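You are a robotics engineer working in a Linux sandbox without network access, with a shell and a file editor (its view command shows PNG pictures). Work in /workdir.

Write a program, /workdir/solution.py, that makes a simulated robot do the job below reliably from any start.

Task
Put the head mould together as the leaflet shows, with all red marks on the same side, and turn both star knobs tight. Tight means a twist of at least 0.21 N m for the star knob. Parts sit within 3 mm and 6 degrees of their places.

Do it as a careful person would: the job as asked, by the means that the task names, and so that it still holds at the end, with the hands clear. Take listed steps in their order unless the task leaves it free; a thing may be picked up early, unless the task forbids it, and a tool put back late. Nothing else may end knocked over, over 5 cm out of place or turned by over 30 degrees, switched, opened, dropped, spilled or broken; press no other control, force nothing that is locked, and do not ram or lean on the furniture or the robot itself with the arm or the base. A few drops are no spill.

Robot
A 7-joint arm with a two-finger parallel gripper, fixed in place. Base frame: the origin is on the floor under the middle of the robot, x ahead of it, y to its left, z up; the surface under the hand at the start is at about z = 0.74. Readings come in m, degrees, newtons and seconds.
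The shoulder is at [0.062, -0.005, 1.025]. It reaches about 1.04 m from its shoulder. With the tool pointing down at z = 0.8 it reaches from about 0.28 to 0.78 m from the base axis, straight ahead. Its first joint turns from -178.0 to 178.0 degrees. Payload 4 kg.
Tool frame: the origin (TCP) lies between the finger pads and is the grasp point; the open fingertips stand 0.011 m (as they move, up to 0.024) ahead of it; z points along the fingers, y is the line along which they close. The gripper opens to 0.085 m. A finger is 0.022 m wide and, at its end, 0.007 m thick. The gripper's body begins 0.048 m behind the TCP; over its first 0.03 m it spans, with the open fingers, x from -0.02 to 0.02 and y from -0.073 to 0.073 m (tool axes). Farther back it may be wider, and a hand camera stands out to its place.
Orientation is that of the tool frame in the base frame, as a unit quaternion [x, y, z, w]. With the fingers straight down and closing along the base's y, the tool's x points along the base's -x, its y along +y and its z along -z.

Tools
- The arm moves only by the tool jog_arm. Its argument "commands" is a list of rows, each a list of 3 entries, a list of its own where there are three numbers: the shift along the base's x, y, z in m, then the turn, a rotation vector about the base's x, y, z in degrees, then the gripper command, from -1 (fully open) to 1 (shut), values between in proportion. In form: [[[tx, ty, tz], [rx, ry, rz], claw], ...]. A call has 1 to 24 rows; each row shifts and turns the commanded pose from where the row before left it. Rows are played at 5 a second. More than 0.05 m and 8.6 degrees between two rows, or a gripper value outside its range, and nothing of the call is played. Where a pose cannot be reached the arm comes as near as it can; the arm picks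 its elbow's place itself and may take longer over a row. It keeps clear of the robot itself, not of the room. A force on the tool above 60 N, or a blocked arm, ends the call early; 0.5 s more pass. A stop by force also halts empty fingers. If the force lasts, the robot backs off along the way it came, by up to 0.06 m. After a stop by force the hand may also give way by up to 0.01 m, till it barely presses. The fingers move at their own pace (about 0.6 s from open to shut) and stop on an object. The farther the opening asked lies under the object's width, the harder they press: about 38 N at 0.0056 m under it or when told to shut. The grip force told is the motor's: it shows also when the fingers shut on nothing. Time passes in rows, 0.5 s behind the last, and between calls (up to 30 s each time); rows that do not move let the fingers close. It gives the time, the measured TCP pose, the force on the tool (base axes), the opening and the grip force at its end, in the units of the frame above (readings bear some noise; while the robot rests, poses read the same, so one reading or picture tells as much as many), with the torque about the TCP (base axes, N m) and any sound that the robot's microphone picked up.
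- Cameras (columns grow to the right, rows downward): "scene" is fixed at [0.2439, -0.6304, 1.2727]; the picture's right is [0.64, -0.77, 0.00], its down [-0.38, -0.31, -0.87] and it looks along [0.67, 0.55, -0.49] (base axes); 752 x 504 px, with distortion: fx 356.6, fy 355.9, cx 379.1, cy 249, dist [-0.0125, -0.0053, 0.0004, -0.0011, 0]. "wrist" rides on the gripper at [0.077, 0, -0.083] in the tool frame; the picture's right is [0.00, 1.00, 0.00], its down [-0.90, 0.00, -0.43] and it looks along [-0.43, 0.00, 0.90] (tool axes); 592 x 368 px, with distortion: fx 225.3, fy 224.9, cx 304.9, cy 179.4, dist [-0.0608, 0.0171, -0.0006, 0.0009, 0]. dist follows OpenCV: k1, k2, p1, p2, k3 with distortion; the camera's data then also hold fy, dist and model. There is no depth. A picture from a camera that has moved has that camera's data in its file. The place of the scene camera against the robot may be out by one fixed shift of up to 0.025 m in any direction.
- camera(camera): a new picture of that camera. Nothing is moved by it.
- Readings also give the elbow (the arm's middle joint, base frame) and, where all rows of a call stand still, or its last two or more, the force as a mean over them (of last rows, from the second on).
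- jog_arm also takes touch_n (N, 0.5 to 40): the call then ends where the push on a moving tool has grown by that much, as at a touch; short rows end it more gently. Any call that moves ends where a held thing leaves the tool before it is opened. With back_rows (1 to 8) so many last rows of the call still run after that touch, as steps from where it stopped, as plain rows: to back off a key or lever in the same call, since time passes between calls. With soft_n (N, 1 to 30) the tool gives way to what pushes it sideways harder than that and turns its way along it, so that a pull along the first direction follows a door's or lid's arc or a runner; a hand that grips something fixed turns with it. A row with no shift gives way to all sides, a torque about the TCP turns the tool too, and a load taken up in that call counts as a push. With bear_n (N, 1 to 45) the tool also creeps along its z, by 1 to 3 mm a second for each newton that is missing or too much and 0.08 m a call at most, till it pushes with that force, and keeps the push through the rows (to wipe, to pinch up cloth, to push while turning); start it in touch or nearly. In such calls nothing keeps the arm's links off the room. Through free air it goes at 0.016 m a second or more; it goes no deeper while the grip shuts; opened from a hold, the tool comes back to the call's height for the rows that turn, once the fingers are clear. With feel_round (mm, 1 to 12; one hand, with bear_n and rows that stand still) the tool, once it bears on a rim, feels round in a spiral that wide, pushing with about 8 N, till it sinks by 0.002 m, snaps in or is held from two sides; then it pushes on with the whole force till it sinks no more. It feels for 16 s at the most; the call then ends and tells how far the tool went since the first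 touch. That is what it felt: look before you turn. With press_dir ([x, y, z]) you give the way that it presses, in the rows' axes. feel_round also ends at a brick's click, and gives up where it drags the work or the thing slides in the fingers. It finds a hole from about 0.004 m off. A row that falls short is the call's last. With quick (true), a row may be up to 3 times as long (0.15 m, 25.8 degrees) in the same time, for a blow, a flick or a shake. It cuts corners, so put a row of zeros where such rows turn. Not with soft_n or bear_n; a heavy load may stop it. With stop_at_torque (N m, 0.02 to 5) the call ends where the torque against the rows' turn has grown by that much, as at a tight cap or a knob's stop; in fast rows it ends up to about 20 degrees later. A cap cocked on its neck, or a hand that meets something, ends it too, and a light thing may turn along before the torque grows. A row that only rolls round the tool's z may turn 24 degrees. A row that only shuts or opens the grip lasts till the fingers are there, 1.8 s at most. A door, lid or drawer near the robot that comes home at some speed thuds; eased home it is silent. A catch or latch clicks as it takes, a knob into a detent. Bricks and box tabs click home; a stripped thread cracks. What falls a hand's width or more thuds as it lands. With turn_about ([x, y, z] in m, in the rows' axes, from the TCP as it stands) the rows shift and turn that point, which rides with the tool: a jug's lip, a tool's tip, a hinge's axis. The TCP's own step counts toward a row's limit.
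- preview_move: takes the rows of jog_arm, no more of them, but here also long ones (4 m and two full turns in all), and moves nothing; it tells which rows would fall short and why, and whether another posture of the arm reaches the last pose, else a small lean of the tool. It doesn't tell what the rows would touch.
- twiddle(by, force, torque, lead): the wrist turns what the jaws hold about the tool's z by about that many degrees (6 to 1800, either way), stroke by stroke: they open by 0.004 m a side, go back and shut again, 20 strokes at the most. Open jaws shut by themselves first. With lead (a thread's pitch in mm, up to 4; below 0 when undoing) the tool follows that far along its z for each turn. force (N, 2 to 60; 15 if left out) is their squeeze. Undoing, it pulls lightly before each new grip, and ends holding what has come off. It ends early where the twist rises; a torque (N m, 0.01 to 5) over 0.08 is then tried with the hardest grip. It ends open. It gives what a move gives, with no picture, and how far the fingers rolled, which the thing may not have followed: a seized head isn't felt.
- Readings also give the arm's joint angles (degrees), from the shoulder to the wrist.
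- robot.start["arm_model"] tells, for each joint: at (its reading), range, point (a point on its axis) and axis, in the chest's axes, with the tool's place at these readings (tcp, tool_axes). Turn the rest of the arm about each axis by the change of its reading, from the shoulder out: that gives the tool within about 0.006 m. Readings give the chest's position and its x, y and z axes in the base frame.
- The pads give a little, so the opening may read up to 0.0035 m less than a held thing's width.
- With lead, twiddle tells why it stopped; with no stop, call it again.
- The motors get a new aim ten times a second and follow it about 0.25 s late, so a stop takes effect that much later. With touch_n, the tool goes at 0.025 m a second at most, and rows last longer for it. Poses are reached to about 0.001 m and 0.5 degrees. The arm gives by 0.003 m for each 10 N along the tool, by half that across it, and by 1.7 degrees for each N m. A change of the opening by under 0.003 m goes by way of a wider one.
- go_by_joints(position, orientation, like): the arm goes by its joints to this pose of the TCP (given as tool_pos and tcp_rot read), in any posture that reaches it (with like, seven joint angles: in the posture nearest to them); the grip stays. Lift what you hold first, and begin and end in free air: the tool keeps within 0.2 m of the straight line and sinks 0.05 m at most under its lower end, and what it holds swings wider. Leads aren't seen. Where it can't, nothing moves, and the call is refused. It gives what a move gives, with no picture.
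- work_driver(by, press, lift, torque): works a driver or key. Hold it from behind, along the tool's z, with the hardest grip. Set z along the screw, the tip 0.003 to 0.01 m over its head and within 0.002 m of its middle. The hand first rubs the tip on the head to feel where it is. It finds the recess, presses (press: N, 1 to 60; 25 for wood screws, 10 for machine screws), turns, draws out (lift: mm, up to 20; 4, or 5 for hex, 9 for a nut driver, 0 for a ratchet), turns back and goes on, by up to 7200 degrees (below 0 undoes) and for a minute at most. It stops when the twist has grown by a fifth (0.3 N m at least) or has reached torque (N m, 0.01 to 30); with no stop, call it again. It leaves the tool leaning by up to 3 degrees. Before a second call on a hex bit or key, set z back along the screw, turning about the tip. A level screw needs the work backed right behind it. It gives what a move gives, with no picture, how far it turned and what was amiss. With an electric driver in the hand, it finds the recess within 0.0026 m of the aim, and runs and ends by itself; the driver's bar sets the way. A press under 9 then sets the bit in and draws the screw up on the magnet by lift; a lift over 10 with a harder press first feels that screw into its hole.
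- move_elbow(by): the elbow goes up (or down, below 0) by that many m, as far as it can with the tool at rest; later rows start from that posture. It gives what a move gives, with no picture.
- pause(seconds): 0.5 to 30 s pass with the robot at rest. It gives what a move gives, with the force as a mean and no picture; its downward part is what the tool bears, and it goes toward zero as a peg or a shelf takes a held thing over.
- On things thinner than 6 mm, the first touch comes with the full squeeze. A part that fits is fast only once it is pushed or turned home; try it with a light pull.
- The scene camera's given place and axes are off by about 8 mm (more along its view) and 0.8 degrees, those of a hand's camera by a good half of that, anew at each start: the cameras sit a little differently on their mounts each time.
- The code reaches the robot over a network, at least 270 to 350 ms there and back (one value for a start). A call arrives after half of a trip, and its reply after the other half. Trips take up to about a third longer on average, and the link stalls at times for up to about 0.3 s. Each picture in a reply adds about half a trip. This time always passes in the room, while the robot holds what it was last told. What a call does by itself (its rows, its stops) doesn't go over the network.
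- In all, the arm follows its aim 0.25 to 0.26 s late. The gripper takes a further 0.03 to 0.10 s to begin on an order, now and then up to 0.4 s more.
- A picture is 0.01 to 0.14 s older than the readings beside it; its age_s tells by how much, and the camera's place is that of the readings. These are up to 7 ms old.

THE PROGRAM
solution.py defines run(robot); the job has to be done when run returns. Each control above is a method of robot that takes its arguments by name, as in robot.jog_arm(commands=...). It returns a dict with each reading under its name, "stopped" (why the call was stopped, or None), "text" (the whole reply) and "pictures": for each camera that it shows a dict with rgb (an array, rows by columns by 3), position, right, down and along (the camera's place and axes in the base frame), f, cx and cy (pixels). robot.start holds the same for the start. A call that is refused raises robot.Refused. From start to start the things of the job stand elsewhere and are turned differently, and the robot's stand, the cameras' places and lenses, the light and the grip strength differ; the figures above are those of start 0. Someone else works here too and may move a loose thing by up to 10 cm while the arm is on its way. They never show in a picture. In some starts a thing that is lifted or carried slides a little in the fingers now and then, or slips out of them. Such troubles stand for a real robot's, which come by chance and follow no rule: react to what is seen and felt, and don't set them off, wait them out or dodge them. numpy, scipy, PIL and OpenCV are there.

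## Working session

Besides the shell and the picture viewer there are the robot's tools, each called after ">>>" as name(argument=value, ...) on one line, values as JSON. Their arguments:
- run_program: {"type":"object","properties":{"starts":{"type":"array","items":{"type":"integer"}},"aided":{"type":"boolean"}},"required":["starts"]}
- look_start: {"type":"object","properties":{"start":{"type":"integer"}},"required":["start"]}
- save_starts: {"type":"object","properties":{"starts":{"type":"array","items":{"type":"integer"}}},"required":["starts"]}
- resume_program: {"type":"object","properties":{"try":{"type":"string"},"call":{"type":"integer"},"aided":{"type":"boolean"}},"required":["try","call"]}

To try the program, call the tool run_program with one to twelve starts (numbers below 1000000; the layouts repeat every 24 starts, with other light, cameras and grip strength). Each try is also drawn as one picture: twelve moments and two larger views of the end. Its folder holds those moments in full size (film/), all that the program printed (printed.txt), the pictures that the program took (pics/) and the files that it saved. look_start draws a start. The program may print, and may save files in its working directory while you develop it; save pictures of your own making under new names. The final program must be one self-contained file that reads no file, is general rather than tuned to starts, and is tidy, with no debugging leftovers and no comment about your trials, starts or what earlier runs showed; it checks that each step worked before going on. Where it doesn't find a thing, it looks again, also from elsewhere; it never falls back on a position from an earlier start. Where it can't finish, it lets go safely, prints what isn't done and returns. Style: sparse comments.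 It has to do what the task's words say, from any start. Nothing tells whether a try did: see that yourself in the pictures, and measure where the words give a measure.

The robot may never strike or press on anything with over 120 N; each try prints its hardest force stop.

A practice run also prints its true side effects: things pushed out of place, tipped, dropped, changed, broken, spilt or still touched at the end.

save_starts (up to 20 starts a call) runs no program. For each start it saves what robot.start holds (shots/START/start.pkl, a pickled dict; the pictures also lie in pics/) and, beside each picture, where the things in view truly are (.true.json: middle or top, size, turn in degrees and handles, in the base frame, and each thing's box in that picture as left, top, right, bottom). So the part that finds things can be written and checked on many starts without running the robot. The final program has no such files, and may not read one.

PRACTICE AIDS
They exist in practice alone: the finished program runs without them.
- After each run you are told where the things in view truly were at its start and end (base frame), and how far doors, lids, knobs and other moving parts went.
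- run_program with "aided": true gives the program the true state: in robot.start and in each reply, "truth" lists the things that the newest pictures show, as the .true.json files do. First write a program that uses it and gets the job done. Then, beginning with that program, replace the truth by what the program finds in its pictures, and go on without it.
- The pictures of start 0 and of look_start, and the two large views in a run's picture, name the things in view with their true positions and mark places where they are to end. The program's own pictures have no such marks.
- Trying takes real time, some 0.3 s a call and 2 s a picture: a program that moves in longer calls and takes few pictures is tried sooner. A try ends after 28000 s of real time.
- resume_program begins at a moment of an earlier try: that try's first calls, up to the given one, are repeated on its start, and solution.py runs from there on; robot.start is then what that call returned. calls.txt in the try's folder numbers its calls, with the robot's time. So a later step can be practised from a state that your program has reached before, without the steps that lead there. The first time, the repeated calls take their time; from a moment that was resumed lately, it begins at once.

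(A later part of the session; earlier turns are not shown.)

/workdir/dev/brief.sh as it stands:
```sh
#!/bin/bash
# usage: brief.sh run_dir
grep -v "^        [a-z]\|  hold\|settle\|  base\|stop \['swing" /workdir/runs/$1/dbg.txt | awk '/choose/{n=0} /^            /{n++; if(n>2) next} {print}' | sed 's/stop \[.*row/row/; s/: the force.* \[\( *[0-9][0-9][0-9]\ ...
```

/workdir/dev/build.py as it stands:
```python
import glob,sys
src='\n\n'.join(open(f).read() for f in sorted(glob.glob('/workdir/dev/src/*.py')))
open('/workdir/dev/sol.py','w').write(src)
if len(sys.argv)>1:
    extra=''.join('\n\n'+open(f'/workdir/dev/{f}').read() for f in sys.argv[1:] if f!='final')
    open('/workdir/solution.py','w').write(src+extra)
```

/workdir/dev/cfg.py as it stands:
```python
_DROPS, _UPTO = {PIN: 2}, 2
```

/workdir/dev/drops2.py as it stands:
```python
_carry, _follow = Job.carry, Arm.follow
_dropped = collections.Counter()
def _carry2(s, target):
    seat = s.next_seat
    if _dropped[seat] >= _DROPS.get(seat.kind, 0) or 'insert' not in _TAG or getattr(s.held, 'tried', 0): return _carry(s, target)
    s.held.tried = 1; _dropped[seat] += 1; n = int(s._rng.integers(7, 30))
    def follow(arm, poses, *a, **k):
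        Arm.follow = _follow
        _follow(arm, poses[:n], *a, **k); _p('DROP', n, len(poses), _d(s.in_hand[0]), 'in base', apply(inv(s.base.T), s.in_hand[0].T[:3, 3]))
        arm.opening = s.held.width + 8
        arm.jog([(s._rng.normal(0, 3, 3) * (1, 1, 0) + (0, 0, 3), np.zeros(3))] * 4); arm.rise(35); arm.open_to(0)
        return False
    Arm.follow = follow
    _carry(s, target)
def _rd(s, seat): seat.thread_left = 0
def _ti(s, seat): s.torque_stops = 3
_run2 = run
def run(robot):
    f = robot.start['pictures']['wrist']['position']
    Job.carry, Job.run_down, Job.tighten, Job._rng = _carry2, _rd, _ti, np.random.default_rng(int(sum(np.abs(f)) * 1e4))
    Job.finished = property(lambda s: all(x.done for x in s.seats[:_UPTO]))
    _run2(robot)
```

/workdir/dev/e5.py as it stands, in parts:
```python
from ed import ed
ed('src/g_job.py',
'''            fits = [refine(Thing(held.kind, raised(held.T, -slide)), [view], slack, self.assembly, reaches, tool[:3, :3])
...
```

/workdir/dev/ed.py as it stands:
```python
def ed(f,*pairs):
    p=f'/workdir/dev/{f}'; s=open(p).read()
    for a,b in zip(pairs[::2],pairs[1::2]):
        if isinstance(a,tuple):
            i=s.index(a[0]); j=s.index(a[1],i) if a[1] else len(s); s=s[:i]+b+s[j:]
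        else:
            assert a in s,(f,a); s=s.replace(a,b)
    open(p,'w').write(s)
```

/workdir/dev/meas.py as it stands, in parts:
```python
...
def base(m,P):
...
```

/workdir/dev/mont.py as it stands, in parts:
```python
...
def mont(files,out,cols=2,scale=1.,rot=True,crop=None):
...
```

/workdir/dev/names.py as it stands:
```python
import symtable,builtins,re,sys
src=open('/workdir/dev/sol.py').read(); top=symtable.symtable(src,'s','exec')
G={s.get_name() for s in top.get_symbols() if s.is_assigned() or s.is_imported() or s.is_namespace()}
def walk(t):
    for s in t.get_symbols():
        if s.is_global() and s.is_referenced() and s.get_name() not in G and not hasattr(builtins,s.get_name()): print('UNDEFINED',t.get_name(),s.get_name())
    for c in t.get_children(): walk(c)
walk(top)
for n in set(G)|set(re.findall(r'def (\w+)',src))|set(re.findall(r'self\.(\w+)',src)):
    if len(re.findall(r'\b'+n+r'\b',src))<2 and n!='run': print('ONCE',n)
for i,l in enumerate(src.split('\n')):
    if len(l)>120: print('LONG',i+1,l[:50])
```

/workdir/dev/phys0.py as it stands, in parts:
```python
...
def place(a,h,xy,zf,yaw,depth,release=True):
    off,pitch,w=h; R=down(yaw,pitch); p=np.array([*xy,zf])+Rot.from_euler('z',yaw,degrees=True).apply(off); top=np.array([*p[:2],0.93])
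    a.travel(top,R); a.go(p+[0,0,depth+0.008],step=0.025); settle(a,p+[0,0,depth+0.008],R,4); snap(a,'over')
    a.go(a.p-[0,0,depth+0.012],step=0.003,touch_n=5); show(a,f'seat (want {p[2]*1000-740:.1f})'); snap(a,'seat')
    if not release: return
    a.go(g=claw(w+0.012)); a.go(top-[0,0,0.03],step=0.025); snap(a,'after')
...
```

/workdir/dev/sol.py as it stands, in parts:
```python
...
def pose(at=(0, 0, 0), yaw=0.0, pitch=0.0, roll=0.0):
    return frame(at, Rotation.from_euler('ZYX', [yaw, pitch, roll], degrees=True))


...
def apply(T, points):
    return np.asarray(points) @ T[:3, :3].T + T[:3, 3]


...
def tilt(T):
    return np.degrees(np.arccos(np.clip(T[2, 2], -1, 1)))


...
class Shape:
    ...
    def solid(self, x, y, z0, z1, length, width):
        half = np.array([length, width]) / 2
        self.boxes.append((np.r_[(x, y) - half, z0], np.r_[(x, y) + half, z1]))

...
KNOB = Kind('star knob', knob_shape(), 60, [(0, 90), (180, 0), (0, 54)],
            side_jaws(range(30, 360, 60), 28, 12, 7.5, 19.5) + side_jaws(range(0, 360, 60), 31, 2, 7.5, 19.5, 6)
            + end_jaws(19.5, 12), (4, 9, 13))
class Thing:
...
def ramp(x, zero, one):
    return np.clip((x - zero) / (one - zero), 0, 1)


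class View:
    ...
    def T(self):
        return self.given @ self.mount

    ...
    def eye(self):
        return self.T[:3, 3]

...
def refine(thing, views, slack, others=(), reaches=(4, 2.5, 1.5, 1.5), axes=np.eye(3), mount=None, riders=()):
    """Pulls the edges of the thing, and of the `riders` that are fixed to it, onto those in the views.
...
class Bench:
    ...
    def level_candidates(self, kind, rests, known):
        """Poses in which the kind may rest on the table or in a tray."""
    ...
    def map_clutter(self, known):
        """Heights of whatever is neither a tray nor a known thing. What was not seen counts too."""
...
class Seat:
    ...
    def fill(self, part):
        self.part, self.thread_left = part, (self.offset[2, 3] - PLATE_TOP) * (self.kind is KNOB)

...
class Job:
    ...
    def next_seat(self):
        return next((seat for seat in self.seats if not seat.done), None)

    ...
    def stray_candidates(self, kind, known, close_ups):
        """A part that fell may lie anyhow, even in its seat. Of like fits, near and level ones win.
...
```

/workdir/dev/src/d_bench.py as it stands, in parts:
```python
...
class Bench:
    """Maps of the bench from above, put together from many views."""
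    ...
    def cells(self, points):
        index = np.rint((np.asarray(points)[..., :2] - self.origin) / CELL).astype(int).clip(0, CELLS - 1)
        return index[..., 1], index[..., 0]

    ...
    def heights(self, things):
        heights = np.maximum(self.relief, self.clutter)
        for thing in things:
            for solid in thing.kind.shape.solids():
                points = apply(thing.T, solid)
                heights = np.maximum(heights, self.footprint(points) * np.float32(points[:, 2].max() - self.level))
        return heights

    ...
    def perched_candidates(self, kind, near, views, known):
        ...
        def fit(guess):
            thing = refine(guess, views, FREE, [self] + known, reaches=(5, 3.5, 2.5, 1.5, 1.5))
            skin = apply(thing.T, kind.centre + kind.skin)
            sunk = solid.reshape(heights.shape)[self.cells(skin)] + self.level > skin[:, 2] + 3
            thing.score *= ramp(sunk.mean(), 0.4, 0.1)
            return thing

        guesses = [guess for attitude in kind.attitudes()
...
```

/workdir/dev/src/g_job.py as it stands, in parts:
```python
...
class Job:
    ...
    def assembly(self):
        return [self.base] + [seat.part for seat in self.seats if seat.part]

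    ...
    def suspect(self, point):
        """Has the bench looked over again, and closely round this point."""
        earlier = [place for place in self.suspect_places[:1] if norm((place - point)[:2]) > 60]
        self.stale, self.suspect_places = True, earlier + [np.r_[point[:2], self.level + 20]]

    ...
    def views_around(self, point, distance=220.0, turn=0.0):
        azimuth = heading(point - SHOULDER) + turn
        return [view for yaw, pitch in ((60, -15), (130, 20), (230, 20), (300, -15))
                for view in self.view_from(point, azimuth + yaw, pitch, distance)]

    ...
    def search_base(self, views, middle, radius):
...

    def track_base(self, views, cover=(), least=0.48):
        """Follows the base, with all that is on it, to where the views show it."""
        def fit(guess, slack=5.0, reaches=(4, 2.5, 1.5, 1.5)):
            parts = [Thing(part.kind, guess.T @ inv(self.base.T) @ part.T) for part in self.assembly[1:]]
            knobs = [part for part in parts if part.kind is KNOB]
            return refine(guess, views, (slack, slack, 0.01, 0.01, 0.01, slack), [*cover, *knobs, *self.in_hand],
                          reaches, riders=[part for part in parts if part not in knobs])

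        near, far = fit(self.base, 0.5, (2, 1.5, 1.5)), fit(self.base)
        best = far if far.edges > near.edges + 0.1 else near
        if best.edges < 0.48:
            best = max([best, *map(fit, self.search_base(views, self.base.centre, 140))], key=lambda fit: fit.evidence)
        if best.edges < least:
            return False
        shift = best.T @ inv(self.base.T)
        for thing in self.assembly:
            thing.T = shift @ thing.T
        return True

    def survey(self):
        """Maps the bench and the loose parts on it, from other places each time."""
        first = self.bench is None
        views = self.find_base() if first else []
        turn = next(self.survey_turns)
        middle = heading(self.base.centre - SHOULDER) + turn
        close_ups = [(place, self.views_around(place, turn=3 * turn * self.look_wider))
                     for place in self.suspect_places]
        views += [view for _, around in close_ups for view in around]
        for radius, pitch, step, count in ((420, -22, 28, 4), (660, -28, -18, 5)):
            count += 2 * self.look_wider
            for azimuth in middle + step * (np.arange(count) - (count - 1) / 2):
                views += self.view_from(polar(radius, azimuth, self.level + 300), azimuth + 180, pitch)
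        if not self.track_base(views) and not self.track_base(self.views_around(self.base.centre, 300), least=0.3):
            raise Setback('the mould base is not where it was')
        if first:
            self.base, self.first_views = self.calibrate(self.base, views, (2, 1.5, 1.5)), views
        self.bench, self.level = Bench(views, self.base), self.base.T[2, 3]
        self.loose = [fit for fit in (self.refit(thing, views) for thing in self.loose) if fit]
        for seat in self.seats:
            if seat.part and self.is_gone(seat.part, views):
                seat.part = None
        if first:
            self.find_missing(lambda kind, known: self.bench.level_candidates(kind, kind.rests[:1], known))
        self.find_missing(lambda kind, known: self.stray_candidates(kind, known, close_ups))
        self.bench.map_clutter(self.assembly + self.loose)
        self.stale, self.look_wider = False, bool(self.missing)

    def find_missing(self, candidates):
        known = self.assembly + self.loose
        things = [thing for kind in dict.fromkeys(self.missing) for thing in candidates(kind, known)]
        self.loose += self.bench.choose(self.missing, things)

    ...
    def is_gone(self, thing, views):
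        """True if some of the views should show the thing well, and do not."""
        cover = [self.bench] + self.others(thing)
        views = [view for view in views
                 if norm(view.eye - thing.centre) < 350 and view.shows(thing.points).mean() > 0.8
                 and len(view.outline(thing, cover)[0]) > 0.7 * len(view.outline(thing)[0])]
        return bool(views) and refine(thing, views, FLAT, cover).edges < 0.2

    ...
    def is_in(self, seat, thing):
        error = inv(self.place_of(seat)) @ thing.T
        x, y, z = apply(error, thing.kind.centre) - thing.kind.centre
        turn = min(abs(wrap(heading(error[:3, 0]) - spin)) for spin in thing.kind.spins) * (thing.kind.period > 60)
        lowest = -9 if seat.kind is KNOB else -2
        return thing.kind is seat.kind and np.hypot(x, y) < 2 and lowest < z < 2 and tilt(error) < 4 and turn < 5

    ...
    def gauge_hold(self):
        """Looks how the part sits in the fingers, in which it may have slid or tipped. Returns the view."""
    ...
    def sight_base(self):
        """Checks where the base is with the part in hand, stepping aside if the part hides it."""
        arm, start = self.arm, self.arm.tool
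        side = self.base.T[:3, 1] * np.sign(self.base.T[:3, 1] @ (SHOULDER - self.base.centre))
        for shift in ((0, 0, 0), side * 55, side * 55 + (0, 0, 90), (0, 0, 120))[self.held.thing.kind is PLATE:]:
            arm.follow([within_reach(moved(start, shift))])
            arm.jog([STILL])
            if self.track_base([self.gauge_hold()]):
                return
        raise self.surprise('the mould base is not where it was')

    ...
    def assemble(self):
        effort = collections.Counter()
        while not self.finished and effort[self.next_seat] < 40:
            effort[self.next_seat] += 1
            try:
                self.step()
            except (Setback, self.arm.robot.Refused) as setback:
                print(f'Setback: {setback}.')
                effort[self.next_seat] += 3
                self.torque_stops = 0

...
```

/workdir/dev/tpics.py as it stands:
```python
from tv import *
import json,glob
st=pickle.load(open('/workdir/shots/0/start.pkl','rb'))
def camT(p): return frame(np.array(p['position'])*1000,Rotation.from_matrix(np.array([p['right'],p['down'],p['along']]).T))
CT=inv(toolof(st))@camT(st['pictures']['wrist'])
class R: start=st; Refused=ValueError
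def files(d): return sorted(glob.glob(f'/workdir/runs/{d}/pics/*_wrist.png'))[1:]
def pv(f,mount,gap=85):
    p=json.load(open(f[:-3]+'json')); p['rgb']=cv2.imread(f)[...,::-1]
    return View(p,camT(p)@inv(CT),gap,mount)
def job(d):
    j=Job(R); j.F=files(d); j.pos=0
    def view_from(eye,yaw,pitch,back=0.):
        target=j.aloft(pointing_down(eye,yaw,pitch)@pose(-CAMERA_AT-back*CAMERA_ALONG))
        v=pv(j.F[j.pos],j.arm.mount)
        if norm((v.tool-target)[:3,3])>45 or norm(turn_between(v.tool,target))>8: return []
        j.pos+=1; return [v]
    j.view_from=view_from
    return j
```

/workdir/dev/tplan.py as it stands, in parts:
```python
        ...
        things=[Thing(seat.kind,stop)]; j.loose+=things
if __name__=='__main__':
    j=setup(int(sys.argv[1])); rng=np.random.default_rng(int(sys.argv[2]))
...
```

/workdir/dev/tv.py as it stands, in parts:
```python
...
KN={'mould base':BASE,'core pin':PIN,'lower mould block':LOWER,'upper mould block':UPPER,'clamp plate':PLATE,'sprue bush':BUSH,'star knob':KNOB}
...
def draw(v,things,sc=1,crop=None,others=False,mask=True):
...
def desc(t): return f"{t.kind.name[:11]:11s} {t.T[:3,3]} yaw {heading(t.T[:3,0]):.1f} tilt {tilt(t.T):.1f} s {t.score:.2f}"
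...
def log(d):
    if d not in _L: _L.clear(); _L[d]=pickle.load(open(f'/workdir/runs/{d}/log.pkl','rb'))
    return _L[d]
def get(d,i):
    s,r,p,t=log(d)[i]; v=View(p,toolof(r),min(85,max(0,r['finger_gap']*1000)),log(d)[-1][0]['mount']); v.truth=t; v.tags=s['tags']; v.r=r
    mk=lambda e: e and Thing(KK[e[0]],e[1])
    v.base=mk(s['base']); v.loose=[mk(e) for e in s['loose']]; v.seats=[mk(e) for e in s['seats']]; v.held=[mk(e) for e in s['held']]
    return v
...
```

```bash
cd /workdir/dev; cat > /tmp/e.py <<'E'
from ed import ed
ed('src/d_bench.py',("            skin = apply(thing.T, kind.centre + kind.skin)","            return thing\n"),
"""            body = apply(thing.T, kind.centre + np.vstack([kind.skin, kind.skin / 4]))
            sunk = solid.reshape(heights.shape)[self.cells(body)] + self.level > body[:, 2] + 3
            thing.score *= ramp(sunk.mean(), 0.25, 0.07)
""")
E
./py /tmp/e.py; python3 build.py; cat > tsurv.py <<'E'
from tpics import *
names={v:k for k,v in KN.items()}
def replay(d,a,wider,n=3):
    L=log(d); b=a
    while b<len(L) and 'survey' in L[b][0]['tags'] and b<a+15: b+=1
    V=[get(d,i) for i in range(a,b)]; v=V[0]; j=Job(R); j.base=v.base; j.level=v.base.T[2,3]; j.loose=v.loose
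    for s,p in zip(j.seats,v.seats): s.fill(p)
    j.bench=Bench(V,j.base); j.look_wider=wider
    if wider==1: j.first_views=[get(d,i) for i in range(13)]
    rays=[(x.eye,x.T[:3,2]) for x in V[:4]]; A=sum(np.eye(3)-np.outer(u,u) for _,u in rays); place=np.linalg.solve(A,sum((np.eye(3)-np.outer(u,u))@e for e,u in rays)); place[2]=j.level+20
    kind=j.next_seat.kind; known=j.assembly+j.loose
    tr={tuple(x['centre']) for w in V for x in w.truth or [] if x['name']==names[kind]}
    t0=time.time(); c=j.stray_candidates(kind,known,[(place,V[:4])])
    print(d,a,kind.name[:5],' | '.join(f"err {min(norm(np.array(q)*1000-t.centre) for q in tr):.0f} t{tilt(t.T):.0f} s{t.score:.2f} ev{t.evidence:.0f}" for t in sorted(c,key=lambda t:-t.evidence)[:n]),round(time.time()-t0),flush=True)
if __name__=='__main__':
    for arg in sys.argv[1:]:
        d,a,w=arg.split(':'); replay(d,int(a),int(w))
E
./py tsurv.py 031_start300:57:2 029_start300:36:0 029_start300:36:1 030_start303:39:0; for d in 016_start0 016_start11 016_start16 016_start21 017_start18 017_start20; do grep -h -A1 "choose" ../runs/$d/dbg.txt | grep -B1 "lower\|upper\|clamp" | grep -v "^--" | paste - - | awk -v d=$d '{print d,$3,$5,$(NF-3),$(NF-2)}' | grep -v " t0\.\| t90\.\| t180\| t179\| t89\."; done
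```

```text
031_start300 57 core  err 21 t9 s0.24 ev5 | err 2 t79 s0.26 ev4 | err 2 t79 s0.25 ev3 55
029_start300 36 core  err 4 t119 s0.27 ev9 | err 1 t65 s0.30 ev7 | err 3 t109 s0.24 ev6 55
029_start300 36 core  err 4 t119 s0.35 ev16 | err 3 t109 s0.32 ev13 | err 1 t65 s0.38 ev11 52
030_start303 39 core  err 3 t84 s0.21 ev4 | err 3 t85 s0.21 ev4 | err 19 t88 s0.16 ev-0 57
016_start16 #140 lower t41.1 s0.52
016_start16 #163 lower t40.3 s0.53
016_start16 #232 clamp t34.2 s0.68
016_start21 #143 upper t23.4 s0.64
016_start21 #158 upper t84.5 s0.65
017_start18 #94 lower t171.1 s0.73
017_start20 #174 upper t91.8 s0.60
```

```bash
cd /workdir/dev; cat > /tmp/a.py <<'E'
from tsurv import *
for arg in sys.argv[1:]:
    d,e=arg.split(':'); a=int(e)
    while 'survey' in log(d)[a-1][0]['tags'] and int(e)-a<14: a-=1
    replay(d,a,0,2)
E
export OMP_NUM_THREADS=1; (./py /tmp/a.py 016_start16:140 016_start16:232 016_start21:143 017_start18:27 > /tmp/o1 2>&1 &) ; ./py /tmp/a.py 017_start18:94 017_start18:311 017_start18:355 017_start20:174; sleep 20; cat /tmp/o1
```

```text
017_start18 80 lower err 1 t171 s0.74 ev135 | err 1 t171 s0.74 ev110 128
017_start18 299 clamp err 7 t2 s0.25 ev19 | err 8 t1 s0.24 ev16 45
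017_start18 344 sprue err 47 t173 s0.02 ev-9 18
017_start20 163 upper err 0 t89 s0.57 ev52 | err 0 t92 s0.60 ev51 80
016_start16 128 core  err 0 t96 s0.26 ev6 | err 98 t98 s0.17 ev0 71
016_start16 220 upper err 572 t88 s0.20 ev1 | err 645 t90 s0.15 ev-0 131
```

```bash
cd /workdir/dev; cat /tmp/o1 | tail -n2; sed -i 's/def replay(d,a,wider,n=3):/def replay(d,a,wider,n=3,kind=None):/; s/kind=j.next_seat.kind;/kind=kind or j.next_seat.kind;/' tsurv.py; sed -i "s/d,e=arg.split(':')/d,e,k=arg.split(':')/; s/replay(d,a,0,2)/replay(d,a,0,2,globals()[k])/" /tmp/a.py; export OMP_NUM_THREADS=1; (./py /tmp/a.py 016_start16:140:LOWER 016_start16:232:PLATE > /tmp/o2 2>&1 &) ; ./py /tmp/a.py 017_start18:311:BUSH 017_start18:355:KNOB 016_start16:275:KNOB; sleep 100; cat /tmp/o2; tail -n2 /tmp/o1
```

```text
016_start16 128 core  err 0 t96 s0.26 ev6 | err 98 t98 s0.17 ev0 71
016_start16 220 upper err 572 t88 s0.20 ev1 | err 645 t90 s0.15 ev-0 131
017_start18 299 sprue err 1 t83 s0.29 ev20 | err 2 t88 s0.31 ev18 33
017_start18 344 star  err 1 t55 s0.35 ev35 | err 1 t56 s0.35 ev28 81
016_start16 263 star  err 1 t89 s0.29 ev7 | err 466 t89 s0.11 ev-1 45
016_start16 128 lower err 0 t41 s0.52 ev99 | err 0 t41 s0.52 ev98 254
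016_start21 132 lower err 0 t90 s0.54 ev109 | err 0 t90 s0.54 ev109 146
017_start18 16 core  err 1 t141 s0.28 ev12 | err 0 t141 s0.27 ev11 90
```

```bash
cd /workdir/dev; sleep 30; tail -n1 /tmp/o2; echo '_DROPS, _UPTO = {PIN: 1, LOWER: 1, UPPER: 1, PLATE: 1, BUSH: 1, KNOB: 1}, 10' > cfg.py; python3 build.py dbg.py cfg.py drops2.py
```

```text
016_start16 128 lower err 0 t41 s0.52 ev99 | err 0 t41 s0.52 ev98 254
```

>>> run_program(starts=[304,305,306,307], aided=true)

```text
start 304: the program ran to its end; ended at 2676 s after 1184 calls; force stops 0; side effects: none; picture: runs/033_start304/film.png
truly, at the start (base frame, m): mould base middle [0.584, 0.059, 0.785], turned -88.0 degrees; core pin middle [0.766, 0.004, 0.756], turned -90.0 degrees; lower mould block middle [0.612, 0.348, 0.76], turned -95.0 degrees; upper mould block middle [0.466, 0.246, 0.752], turned 100.0 degrees; core pin middle [0.618, -0.208, 0.76], turned 29.0 degrees; lower mould block middle [0.616, 0.265, 0.76], turned -79.0 degrees; upper mould block middle [0.705, 0.304, 0.756], turned 140.0 degrees; clamp plate middle [0.692, 0.054, 0.745], turned -90.0 degrees; sprue bush middle [0.498, 0.037, 0.763], turned 151.0 degrees; star knob middle [0.678, -0.24, 0.75], turned 8.0 degrees; star knob middle [0.488, -0.087, 0.75], turned 136.0 degrees; drilled block middle [0.75, -0.11, 0.75], turned -90.0 degrees; pin tray middle [0.565, -0.244, 0.748], turned -75.0 degrees; block tray middle [0.654, 0.308, 0.748], turned -87.0 degrees; leaflet middle [0.913, -0.006, 0.873], turned -89.0 degrees
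truly, at the end (base frame, m): mould base middle [0.584, 0.059, 0.785], turned -88.0 degrees; lower mould block middle [0.586, 0.026, 0.774], turned -87.0 degrees; upper mould block middle [0.583, 0.092, 0.796], turned -87.0 degrees; lower mould block middle [0.583, 0.092, 0.774], turned -87.0 degrees; upper mould block middle [0.586, 0.026, 0.796], turned -87.0 degrees; clamp plate middle [0.584, 0.059, 0.813], turned -88.0 degrees; sprue bush middle [0.497, 0.022, 0.749], turned -174.0 degrees; star knob middle [0.678, -0.24, 0.75], turned 8.0 degrees; star knob middle [0.488, -0.087, 0.75], turned 136.0 degrees; drilled block middle [0.75, -0.11, 0.75], turned -90.0 degrees; block tray middle [0.654, 0.308, 0.748], turned -87.0 degrees; leaflet middle [0.913, -0.006, 0.873], turned -89.0 degrees; pin tray middle [0.565, -0.244, 0.748], turned -75.0 degrees
Setback: the core pin slipped out of the fingers.
Setback: the core pin slipped out of the fingers.
Setback: the lower block slipped out of the fingers.
Setback: the lower block slipped out of the fingers.
Setback: the upper block slipped out of the fingers.
Setback: the upper block slipped out of the fingers.
Setback: the clamp plate slipped out of the fingers.
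Setback: no upper block was found.
Setback: no upper block was found.
Setback: no upper block was found.
Setback: no upper block was found.
Setback: no upper block was found.
Setback: no upper block was found.
Setback: no upper block was found.
Setback: no upper block was found.
Setback: no upper block was found.
Not done: 2 x upper block not fitted, 1 x clamp plate not fitted, 1 x sprue bush not fitted, 2 x star knob not fitted, star knobs not tight.

start 305: the program ran to its end; ended at 2733 s after 1178 calls; force stops 0; side effects: none; picture: runs/033_start305/film.png
truly, at the start (base frame, m): mould base middle [0.464, 0.036, 0.785], turned -55.0 degrees; core pin middle [0.627, -0.218, 0.76], turned 27.0 degrees; lower mould block middle [0.608, 0.34, 0.76], turned -93.0 degrees; upper mould block middle [0.687, 0.348, 0.756], turned -79.0 degrees; core pin middle [0.743, -0.205, 0.756], turned 171.0 degrees; lower mould block middle [0.615, 0.257, 0.76], turned -77.0 degrees; upper mould block middle [0.529, 0.203, 0.752], turned 83.0 degrees; clamp plate middle [0.628, 0.066, 0.745], turned -112.0 degrees; sprue bush middle [0.752, 0.156, 0.763], turned 66.0 degrees; star knob middle [0.709, -0.346, 0.75], turned 9.0 degrees; star knob middle [0.441, -0.23, 0.75], turned -177.0 degrees; block tray middle [0.651, 0.302, 0.748], turned -85.0 degrees
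truly, at the end (base frame, m): mould base middle [0.471, 0.014, 0.785], turned -65.0 degrees; lower mould block middle [0.485, -0.016, 0.774], turned -65.0 degrees; upper mould block middle [0.485, -0.016, 0.796], turned -65.0 degrees; lower mould block middle [0.457, 0.044, 0.774], turned -65.0 degrees; upper mould block middle [0.458, 0.044, 0.796], turned -65.0 degrees; clamp plate middle [0.471, 0.014, 0.813], turned 115.0 degrees; sprue bush middle [0.752, 0.156, 0.763], turned 66.0 degrees; star knob middle [0.709, -0.346, 0.75], turned 9.0 degrees; star knob middle [0.441, -0.23, 0.75], turned -177.0 degrees; pin tray middle [0.61, -0.2, 0.748], turned -90.0 degrees; drilled block middle [0.75, -0.11, 0.75], turned -90.0 degrees; block tray middle [0.651, 0.302, 0.748], turned -85.0 degrees; leaflet middle [0.889, -0.054, 0.873], turned -91.0 degrees
Setback: the core pin slipped out of the fingers.
Setback: the core pin slipped out of the fingers.
Setback: the lower block slipped out of the fingers.
Setback: the lower block slipped out of the fingers.
Setback: the upper block slipped out of the fingers.
Setback: the upper block slipped out of the fingers.
Setback: the clamp plate slipped out of the fingers.
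Setback: no upper block was found.
Setback: no upper block was found.
Setback: no upper block was found.
Setback: no upper block was found.
Setback: no upper block was found.
Setback: no upper block was found.
Setback: no upper block was found.
Setback: no upper block was found.
Setback: no upper block was found.
Not done: 2 x upper block not fitted, 1 x clamp plate not fitted, 1 x sprue bush not fitted, 2 x star knob not fitted, star knobs not tight.

start 306: the program ran to its end; ended at 2192 s after 883 calls; force stops 0; side effects: none; picture: runs/033_start306/film.png
truly, at the start (base frame, m): mould base middle [0.519, 0.104, 0.785], turned 179.0 degrees; core pin middle [0.57, 0.01, 0.756], turned 141.0 degrees; lower mould block middle [0.559, 0.38, 0.76], turned -121.0 degrees; upper mould block middle [0.607, 0.3, 0.756], turned -93.0 degrees; core pin middle [0.631, -0.068, 0.756], turned 70.0 degrees; lower mould block middle [0.526, 0.303, 0.76], turned -105.0 degrees; upper mould block middle [0.769, 0.255, 0.752], turned 72.0 degrees; clamp plate middle [0.734, 0.036, 0.745], turned -101.0 degrees; sprue bush middle [0.663, 0.105, 0.763], turned -95.0 degrees; star knob middle [0.382, -0.173, 0.75], turned 33.0 degrees; star knob middle [0.433, -0.016, 0.75], turned -127.0 degrees; block tray middle [0.579, 0.326, 0.748], turned -113.0 degrees
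truly, at the end (base frame, m): mould base middle [0.519, 0.104, 0.785], turned 179.0 degrees; core pin middle [0.551, 0.103, 0.766], turned 55.0 degrees; lower mould block middle [0.377, 0.25, 0.766], turned 80.0 degrees; upper mould block middle [0.373, 0.228, 0.766], turned 71.0 degrees; lower mould block middle [0.486, 0.104, 0.774], turned 179.0 degrees; upper mould block middle [0.769, 0.255, 0.752], turned 72.0 degrees; clamp plate middle [0.734, 0.036, 0.745], turned -101.0 degrees; sprue bush middle [0.663, 0.105, 0.763], turned -95.0 degrees; star knob middle [0.382, -0.173, 0.75], turned 33.0 degrees; star knob middle [0.433, -0.016, 0.75], turned -127.0 degrees; block tray middle [0.579, 0.326, 0.748], turned -113.0 degrees
Setback: the core pin slipped out of the fingers.
Setback: the core pin slipped out of the fingers.
Setback: the lower block slipped out of the fingers.
Setback: the lower block slipped out of the fingers.
Setback: the upper block slipped out of the fingers.
Setback: the lower block is not where it was.
Setback: the lower block lies another way round.
Setback: the lower block lies another way round.
Setback: the lower block lies another way round.
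Setback: the lower block lies another way round.
Setback: the lower block lies another way round.
Setback: the lower block lies another way round.
Setback: the lower block lies another way round.
Setback: the lower block lies another way round.
Not done: 1 x lower block not fitted, 2 x upper block not fitted, 1 x clamp plate not fitted, 1 x sprue bush not fitted, 2 x star knob not fitted, star knobs not tight.

start 307: the program ran to its end; ended at 4030 s after 1842 calls; force stops 0; side effects: none; picture: runs/033_start307/film.png
truly, at the start (base frame, m): mould base middle [0.636, 0.009, 0.785], turned -98.0 degrees; core pin middle [0.545, -0.206, 0.756], turned 52.0 degrees; lower mould block middle [0.665, 0.338, 0.76], turned -100.0 degrees; upper mould block middle [0.399, 0.082, 0.752], turned 44.0 degrees; core pin middle [0.432, -0.153, 0.756], turned 145.0 degrees; lower mould block middle [0.662, 0.254, 0.76], turned -84.0 degrees; upper mould block middle [0.512, 0.112, 0.752], turned 132.0 degrees; clamp plate middle [0.756, 0.058, 0.745], turned -91.0 degrees; sprue bush middle [0.805, -0.208, 0.763], turned -90.0 degrees; star knob middle [0.826, -0.382, 0.75], turned -105.0 degrees; star knob middle [0.448, -0.009, 0.75], turned 157.0 degrees; block tray middle [0.703, 0.295, 0.748], turned -92.0 degrees
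truly, at the end (base frame, m): mould base middle [0.636, 0.01, 0.785], turned -98.0 degrees; lower mould block middle [0.631, -0.023, 0.774], turned -98.0 degrees; upper mould block middle [0.631, -0.023, 0.796], turned -98.0 degrees; lower mould block middle [0.64, 0.043, 0.774], turned -98.0 degrees; upper mould block middle [0.64, 0.043, 0.796], turned -98.0 degrees; clamp plate middle [0.636, 0.009, 0.813], turned -98.0 degrees; sprue bush middle [0.805, -0.208, 0.763], turned -90.0 degrees; star knob middle [0.826, -0.382, 0.75], turned -105.0 degrees; star knob middle [0.448, -0.009, 0.75], turned 157.0 degrees; drilled block middle [0.8, -0.16, 0.75], turned -90.0 degrees; leaflet middle [0.953, -0.013, 0.873], turned -93.0 degrees; pin tray middle [0.66, -0.25, 0.748], turned -90.0 degrees; block tray middle [0.703, 0.295, 0.748], turned -92.0 degrees
Setback: the core pin slipped out of the fingers.
Setback: the core pin slipped out of the fingers.
Setback: the core pin slipped out of the fingers.
Setback: the core pin slipped out of the fingers.
Setback: the core pin slipped out of the fingers.
Setback: the core pin slipped out of the fingers.
Setback: the lower block slipped out of the fingers.
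Setback: the fingers touched something beside the lower block.
Setback: the lower block slipped out of the fingers.
Setback: the lower block slipped out of the fingers.
Setback: the upper block slipped out of the fingers.
Setback: the upper block slipped out of the fingers.
Setback: the clamp plate slipped out of the fingers.
Setback: the clamp plate would not go in.
Setback: no upper block was found.
Setback: no upper block was found.
Setback: no upper block was found.
Setback: no upper block was found.
Setback: no upper block was found.
Setback: no upper block was found.
Setback: no upper block was found.
Setback: no upper block was found.
Setback: no upper block was found.
Not done: 1 x upper block not fitted, 1 x clamp plate not fitted, 1 x sprue bush not fitted, 2 x star knob not fitted, star knobs not tight.
```

```bash
cd /workdir/dev; ./brief.sh 033_start306 | grep -A24 "DROP.*upper"; grep -A9 "survey" ../runs/033_start306/dbg.txt | grep -A9 -m1 "#10[0-9]" | cut -c1-100; echo; grep "  base" ../runs/033_start305/dbg.txt | head -12; ./brief.sh 033_start307 | grep -A9 "DROP.*clamp"
```

```text
#89 DROP 27 14 upper [551.8 103.8 850.7] y179.0 t0.3 in base [-33.3 -0.3 110.8]
#89 SETBACK the upper block slipped out of the fingers
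 lower [551.7 103.3 808.1] y179.2 t179.4 s0.41 e0.65 ev41 
 lower [551.7 103.3 808.1] y179.2 t179.4 s0.41 e0.65 ev41 
#102 PICK lower [551.7 103.3 808.1] y179.2 t179.4 s0.41 e0.65 w46 lean 32 roll -9 open 18 cost 4.6
#104 picked gap 46.2 hold [-2.9 0. 2.5] moved [-0.7 -0.2 -0.4] 
#105 row 8 touch [371.9 218.6 768.7] [0.0, -0.1, -2.1] gap 46.2 
#105 put down lower [371.6 216.6 765.9] y80.0 t90.0 
#105 PICK lower [371.6 216.6 765.9] y80.0 t90.0 w46 lean 32 roll 31 open 18 cost 6.7
#107 SETBACK the lower block is not where it was
 lower [375.6 241.7 766. ] y170.4 t90.0 s0.49 e0.47 ev120 
 upper [375.4 240.5 766. ] y-177.7 t89.9 s0.54 e0.54 ev120 
#127 PICK lower [375.6 241.7 766. ] y170.4 t90.0 s0.49 e0.47 w46 lean 32 roll -111 open 18 cost 7.3
#129 SETBACK the lower block lies another way round
 lower [375.7 242.2 765.9] y150.8 t90.3 s0.49 e0.54 ev87 
 lower [375.8 241.9 765.9] y174.9 t90.0 s0.46 e0.52 ev80 
#145 PICK lower [375.7 242.2 765.9] y150.8 t90.3 s0.49 e0.54 w46 lean 32 roll -112 open 18 cost 8.7
#147 SETBACK the lower block lies another way round
 lower [375.8 242.3 766. ] y113.7 t90.7 s0.51 e0.54 ev91 
 lower [375.9 242. 765.9] y81.6 t90.3 s0.48 e0.52 ev85 
#164 PICK lower [375.8 242.3 766. ] y113.7 t90.7 s0.51 e0.54 w46 lean 32 roll -111 open 18 cost 10.8
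#166 SETBACK the lower block lies another way round
 lower [375.8 242.2 766. ] y109.2 t90.6 s0.52 e0.57 ev98 
 lower [375.8 241.9 765.9] y113.0 t90.3 s0.50 e0.55 ev92 
#183 PICK lower [375.8 242.2 766. ] y109.2 t90.6 s0.52 e0.57 w46 lean 32 roll -111 open 18 cost 11.1
 911.2  2016 #102 survey mould [518.6 104.  739.9] y179.1 t0.0 s0.70 e0.74 mount [ 0.8 -2.9  9.3] 
        clamp [734.  36. 740.] y79.1 t0.0 s0.81 e0.85 
        upper [768.6 255.1 740.1] y71.6 t0.0 s0.69 e0.74 
        sprue [663.  105.3 739.9] y-8.8 t0.0 s0.50 e0.64 
        star  [432.9 -15.6 739.8] y53.5 t0.0 s0.42 e0.56 
        star  [ 382.  -172.5  739.8] y33.7 t0.0 s0.39 e0.51 
        lower [551.7 103.3 808.1] y179.2 t179.4 s0.41 e0.65
 911.2  2017 #102 PICK lower [551.7 103.3 808.1] y179.2 t179.4 s0.41 e0.65 w46 lean 32 roll -9 open 
 958.9  2046 #104   picked gap 46.2 hold [-2.9  0.   2.5] moved [-0.7 -0.2 -0.4] [8.3, 65.3, -0.5, 5
 964.9  2058 #105   hold [0.1 0.  0.6] [-0.  0.  0.] 0.49

 725.3   985 #80   base True [ 0.5 -0.3] 0.03 0.68
1172.0  2135 #124   base True [ 31.4 -44.6] -179.82 0.54
1184.0  2163 #126   base True [-24.2  22.1] 169.58 0.82
1222.3  2210 #129   base True [-0.6 -0.1] 0.14 0.55
1507.7  2612 #164   base False [0. 0.] 0.0 0.45
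1656.8  3022 #183   base False [0. 0.] 0.0 0.58
1806.7  3285 #202   base False [0. 0.] 0.0 0.6
1955.1  3529 #221   base False [0. 0.] 0.0 0.58
2105.1  3761 #240   base False [0. 0.] 0.0 0.57
2253.7  3994 #259   base False [0. 0.] 0.0 0.59
2402.3  4206 #278   base False [0. 0.] 0.0 0.57
2551.6  4424 #297   base False [0. 0.] 0.0 0.57
#243 DROP 11 26 clamp [708.6 37.6 850.3] y158.2 t0.5 in base [-37.5 68. 110.4]
#243 SETBACK the clamp plate slipped out of the fingers
 clamp [724.6 36.7 778.9] y150.8 t25.3 s0.80 e0.84 ev302 
 clamp [724.6 36.7 778.9] y150.8 t25.3 s0.80 e0.84 ev302 
#256 PICK clamp [724.6 36.7 778.9] y150.8 t25.3 s0.80 e0.84 w48 lean 8 roll -27 open 18 cost 2.4
#258 picked gap 49.0 hold [ 1.7 1.2 13.1] moved [ 0.1 -0.3 0.1] 
#261 row 5 touch [635.1 11.1 843.7] [0.5, 0.5, -1.6] gap 49.0 
#263 row 10 touch [635.1 11.4 828.9] [1.1, -0.8, -1.8] gap 49.0 
#264 row 3 touch [635.2 11.5 830.5] [-1.9, -0.3, -2.0] gap 49.0 
#265 row 4 touch [635.5 11.8 828.5] [-2.1, -2.6, -1.8] gap 49.0 
```

```bash
cd /workdir/dev; grep -B4 -A9 "#124   base" ../runs/033_start305/dbg.txt | cut -c1-130; cat > /tmp/e.py <<'E'
from ed import ed
ed('src/g_job.py',
("""        for seat in self.seats:
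            if seat.part and self.is_gone(seat.part, views):""","        self.bench.map_clutter("),
"""        if first:
            self.find_missing(lambda kind, known: self.bench.level_candidates(kind, kind.rests[:1], known))
        strays = functools.partial(self.stray_candidates, close_ups=close_ups)
        self.find_missing(strays)
        if not self.missing:  # else the lost part may merely hide the fitted ones
            for seat in self.seats:
                if seat.part and self.is_gone(seat.part, views):
                    seat.part = None
            self.find_missing(strays)
""",
"""            parts = [Thing(part.kind, guess.T @ inv(self.base.T) @ part.T) for part in self.assembly[1:]]
            knobs = [part for part in parts if part.kind is KNOB]
            return refine(guess, views,""","""            same_way_round = guess.T @ pose(yaw=180 * (guess.T[:3, 0] @ self.base.T[:3, 0] < 0))
            base, *parts = [Thing(part.kind, same_way_round @ inv(self.base.T) @ part.T) for part in self.assembly]
            knobs = [part for part in parts if part.kind is KNOB]
            return refine(base, views,""")
E
./py /tmp/e.py; python3 build.py; cat > tfull.py <<'E'
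from tpics import *
def replay(d,a):
    L=log(d); v=get(d,a); j=Job(R); j.base=v.base; j.level=v.base.T[2,3]; j.loose=v.loose; j.bench=1; j.pos=a
    for t in j.loose: t.edges=0.6
    for s,p in zip(j.seats,v.seats): s.fill(p); s.thread_left=0
    V=[get(d,i) for i in range(a,a+4)]
    rays=[(x.eye,x.T[:3,2]) for x in V]; A=sum(np.eye(3)-np.outer(u,u) for _,u in rays); place=np.linalg.solve(A,sum((np.eye(3)-np.outer(u,u))@e for e,u in rays))
    j.suspect(place); j.views_around=lambda *a,**k: V
    it=iter([get(d,i) for i in range(a+4,a+12)]); j.view_from=lambda *a: [x for x in [next(it,None)] if x]
    t0=time.time(); j.survey(); s=j.next_seat
    print(d,a,[int(s.part is not None) for s in j.seats],[(desc(t),bool(j.is_in(s,t))) for t in j.loose if t.kind is s.kind],round(time.time()-t0),flush=True)
for arg in sys.argv[1:]: d,a=arg.split(':'); replay(d,int(a))
E
grep -h "SETBACK the clamp" ../runs/033_start30[457]/dbg.txt
```

```text
1140.3  2103 #120 PICK upper [463.9 228.1 740. ] y-40.0 t0.0 s1.00 e1.00 w46 lean 0 roll -69 open 18 cost 0.0
1160.9  2119 #122   picked gap 46.0 hold [ 0.2  0.  24.4] moved [ 0.1  0.1 -0. ] [29.4, 42.9, 0.3, 102.6, -0.6, 34.6, -68.7]
1166.6  2126 #123   hold [-0.1  0.1 -0.5] [-0.  -0.2  0. ] 0.76
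1172.0  2134 #124   hold [-0.   0.1 -0. ] [-0.  -0.1  0. ] 0.77
1172.0  2135 #124   base True [ 31.4 -44.6] -179.82 0.54
1179.1  2149 #124   settle [ -1.1 -11.6  -2.4] [-0.7  0.  -0.2]
1180.6  2151 #124   stop ['jog'] stopped in row 3: the force on the tool changed by as much a [515.7 -23.2 820.5] [0.4, 0.2, -0.6]
1180.6  2155 #125   hold [ 0.2 -0.   0.1] [-0.   0.4 -0. ] 0.52
1184.0  2160 #125   stop ['jog'] stopped in row 3: the force on the tool changed by as much a [515.3 -23.3 822.9] [-0.5, -0.1, -1.
1184.0  2162 #126   hold [ 0.1  0.  -0. ] [ 0.  -0.6 -0. ] 0.51
1184.0  2163 #126   base True [-24.2  22.1] 169.58 0.82
1198.9  2178 #126   stop ['jog'] stopped in row 5: the force on the tool changed by as much a [457.7  43.7 814. ] [-0.3, -0.1, 0.4
1198.9  2180 #127   hold [-0.1  0.1 -0.3] [0.  0.2 0. ] 0.73
1204.6  2186 #127   stop ['jog'] stopped in row 3: the force on the tool changed by as much a [459.1  44.5 814.1] [-0.8, -0.1, 0.9
1438.9  2652 #147 SETBACK the clamp plate slipped out of the fingers
1435.7  2549 #151 SETBACK the clamp plate slipped out of the fingers
2181.9  3655 #243 SETBACK the clamp plate slipped out of the fingers
2487.9  4344 #276 SETBACK the clamp plate would not go in
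```

```bash
cd /workdir/dev; cat > /tmp/e.py <<'E'
from ed import ed
ed('src/g_job.py',"""            best = max([best, *map(fit, self.search_base(views, self.base.centre, 140))], key=lambda fit: fit.evidence)
""","""            found = map(fit, self.search_base(views, self.base.centre, 140))
            best = max([best, *(base for base in found if base.edges > least + 0.12)], key=lambda base: base.evidence)
""")
E
./py /tmp/e.py; python3 build.py; cat > /tmp/a.py <<'E'
from tpics import *
d='033_start305'; ims=[]
for i in (121,123,124,125,126):
    v=get(d,i); v0=get(d,123); j=Job(R); j.base=v0.base; j.level=v.base.T[2,3]
    for s,p in zip(j.seats,v0.seats): s.fill(p)
    Job.in_hand=v.held
    ok=j.track_base([v]); print(i,ok,desc(j.base),[(x['centre'],x['yaw']) for x in v.truth if x['name']=='mould base'])
    if i in (123,124): ims.append(draw(v,j.assembly[:1]+v.held)); print([desc(g) for g in j.search_base([v],v0.base.centre,140)])
mont(ims,'/tmp/a.png',2)
E
export OMP_NUM_THREADS=1; (./py tfull.py 033_start304:148 033_start305:152 > /tmp/o1 2>&1 &); ./py /tmp/a.py; ./py tfull.py 033_start306:90 033_start307:277; cat /tmp/o1
```

```text
121 True mould base  [463.95  36.33 740.02] yaw -54.7 tilt 0.0 s 1.00 [([0.464, 0.036, 0.785], -55.0)]
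123 True mould base  [464.14  36.59 740.02] yaw -54.8 tilt 0.0 s 1.00 [([0.464, 0.036, 0.785], -55.0)]
['mould base  [464.14  36.6  740.02] yaw -56.0 tilt 0.0 s 0.60', 'mould base  [456.14  48.6  740.02] yaw 124.0 tilt 0.0 s 0.30', 'mould base  [448.14  60.6  740.02] yaw -56.0 tilt 0.0 s 0.28', 'mould base  [496.14  -7.4  740.02] yaw 124.0 tilt 0.0 s 0.28', 'mould base  [484.14   8.6  740.02] yaw -56.0 tilt 0.0 s 0.26']
124 False mould base  [464.28  36.65 740.02] yaw -54.8 tilt 0.0 s 1.00 [([0.464, 0.036, 0.785], -55.0)]
['mould base  [464.28  36.66 740.02] yaw -56.0 tilt 0.0 s 0.39', 'mould base  [496.28  -7.34 740.02] yaw 124.0 tilt 0.0 s 0.25', 'mould base  [504.28 -19.34 740.02] yaw 124.0 tilt 0.0 s 0.24', 'mould base  [492.28 -31.34 740.02] yaw 108.0 tilt 0.0 s 0.21', 'mould base  [456.28  48.66 740.02] yaw -56.0 tilt 0.0 s 0.21']
125 True mould base  [471.13  14.04 740.02] yaw -65.1 tilt 0.0 s 1.00 [([0.471, 0.014, 0.785], -65.0)]
126 True mould base  [471.34  14.08 740.02] yaw -65.1 tilt 0.0 s 1.00 [([0.471, 0.014, 0.785], -65.0)]
033_start306 90 [1, 1, 1, 1, 0, 0, 0, 0, 0, 0] [('upper block [768.58 255.12 740.09] yaw 71.6 tilt 0.0 s 0.69', False), ('upper block [551.64 103.12 783.83] yaw 179.3 tilt 0.3 s 0.71', True)] 127
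033_start307 277 [1, 1, 1, 1, 1, 1, 0, 0, 0, 0] [('clamp plate [636.04   9.83 807.81] yaw 82.1 tilt 0.4 s 0.83', True)] 64
033_start304 148 [1, 1, 1, 1, 1, 1, 0, 0, 0, 0] [('clamp plate [583.9   59.36 808.01] yaw -87.5 tilt 0.3 s 0.85', True)] 79
033_start305 152 [1, 1, 1, 1, 1, 1, 0, 0, 0, 0] [('clamp plate [470.96  13.83 808.52] yaw -64.9 tilt 0.1 s 0.83', True)] 75
```

View /tmp/a.png

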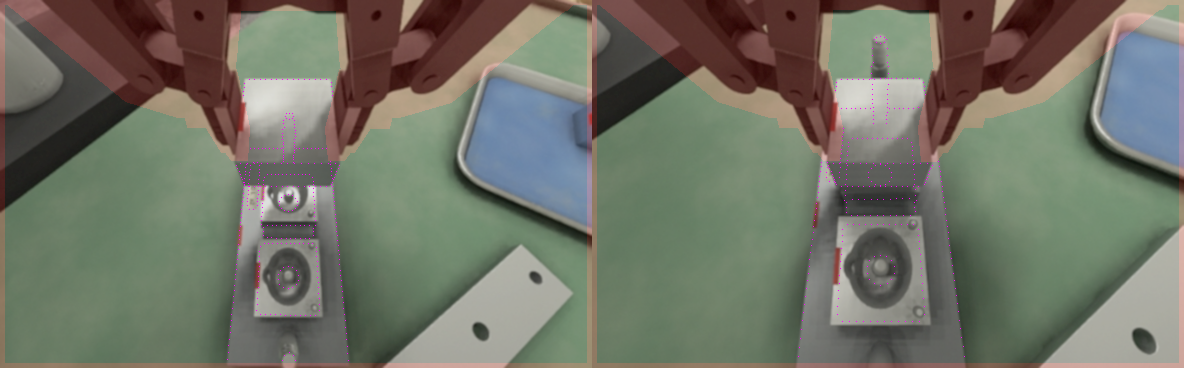

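```bash
cd /workdir/dev; cat > /tmp/e.py <<'E'
from ed import ed
ed('src/g_job.py',"""    def track_base(self, views, cover=(), least=0.48):
        \"\"\"Follows the base, with all that is on it, to where the views show it.\"\"\"
""","""    def track_base(self, views, cover=(), least=0.48, anywhere=False):
        \"\"\"Follows the base with all that is on it. To find it `anywhere`, the views must show it whole.\"\"\"
""",
"        if best.edges < 0.48:\n","        if anywhere and best.edges < 0.48:\n",
"""        if not self.track_base(views) and not self.track_base(self.views_around(self.base.centre, 300), least=0.3):
""","""        if not (self.track_base(views, anywhere=True)
                or self.track_base(self.views_around(self.base.centre, 300), least=0.3, anywhere=True)):
""",
"            if self.track_base([self.gauge_hold()]):","            if self.track_base([self.gauge_hold()], anywhere=shift[2] > 50):")
E
./py /tmp/e.py; ./py names.py; echo '_DROPS, _UPTO = {PLATE: 1, BUSH: 1, KNOB: 1}, 10' > cfg.py; python3 build.py dbg.py cfg.py drops2.py; sed -i 's/effort\[self.next_seat\] < 40/effort[self.next_seat] < 24/' ../solution.py
```

```text
(no output)
```

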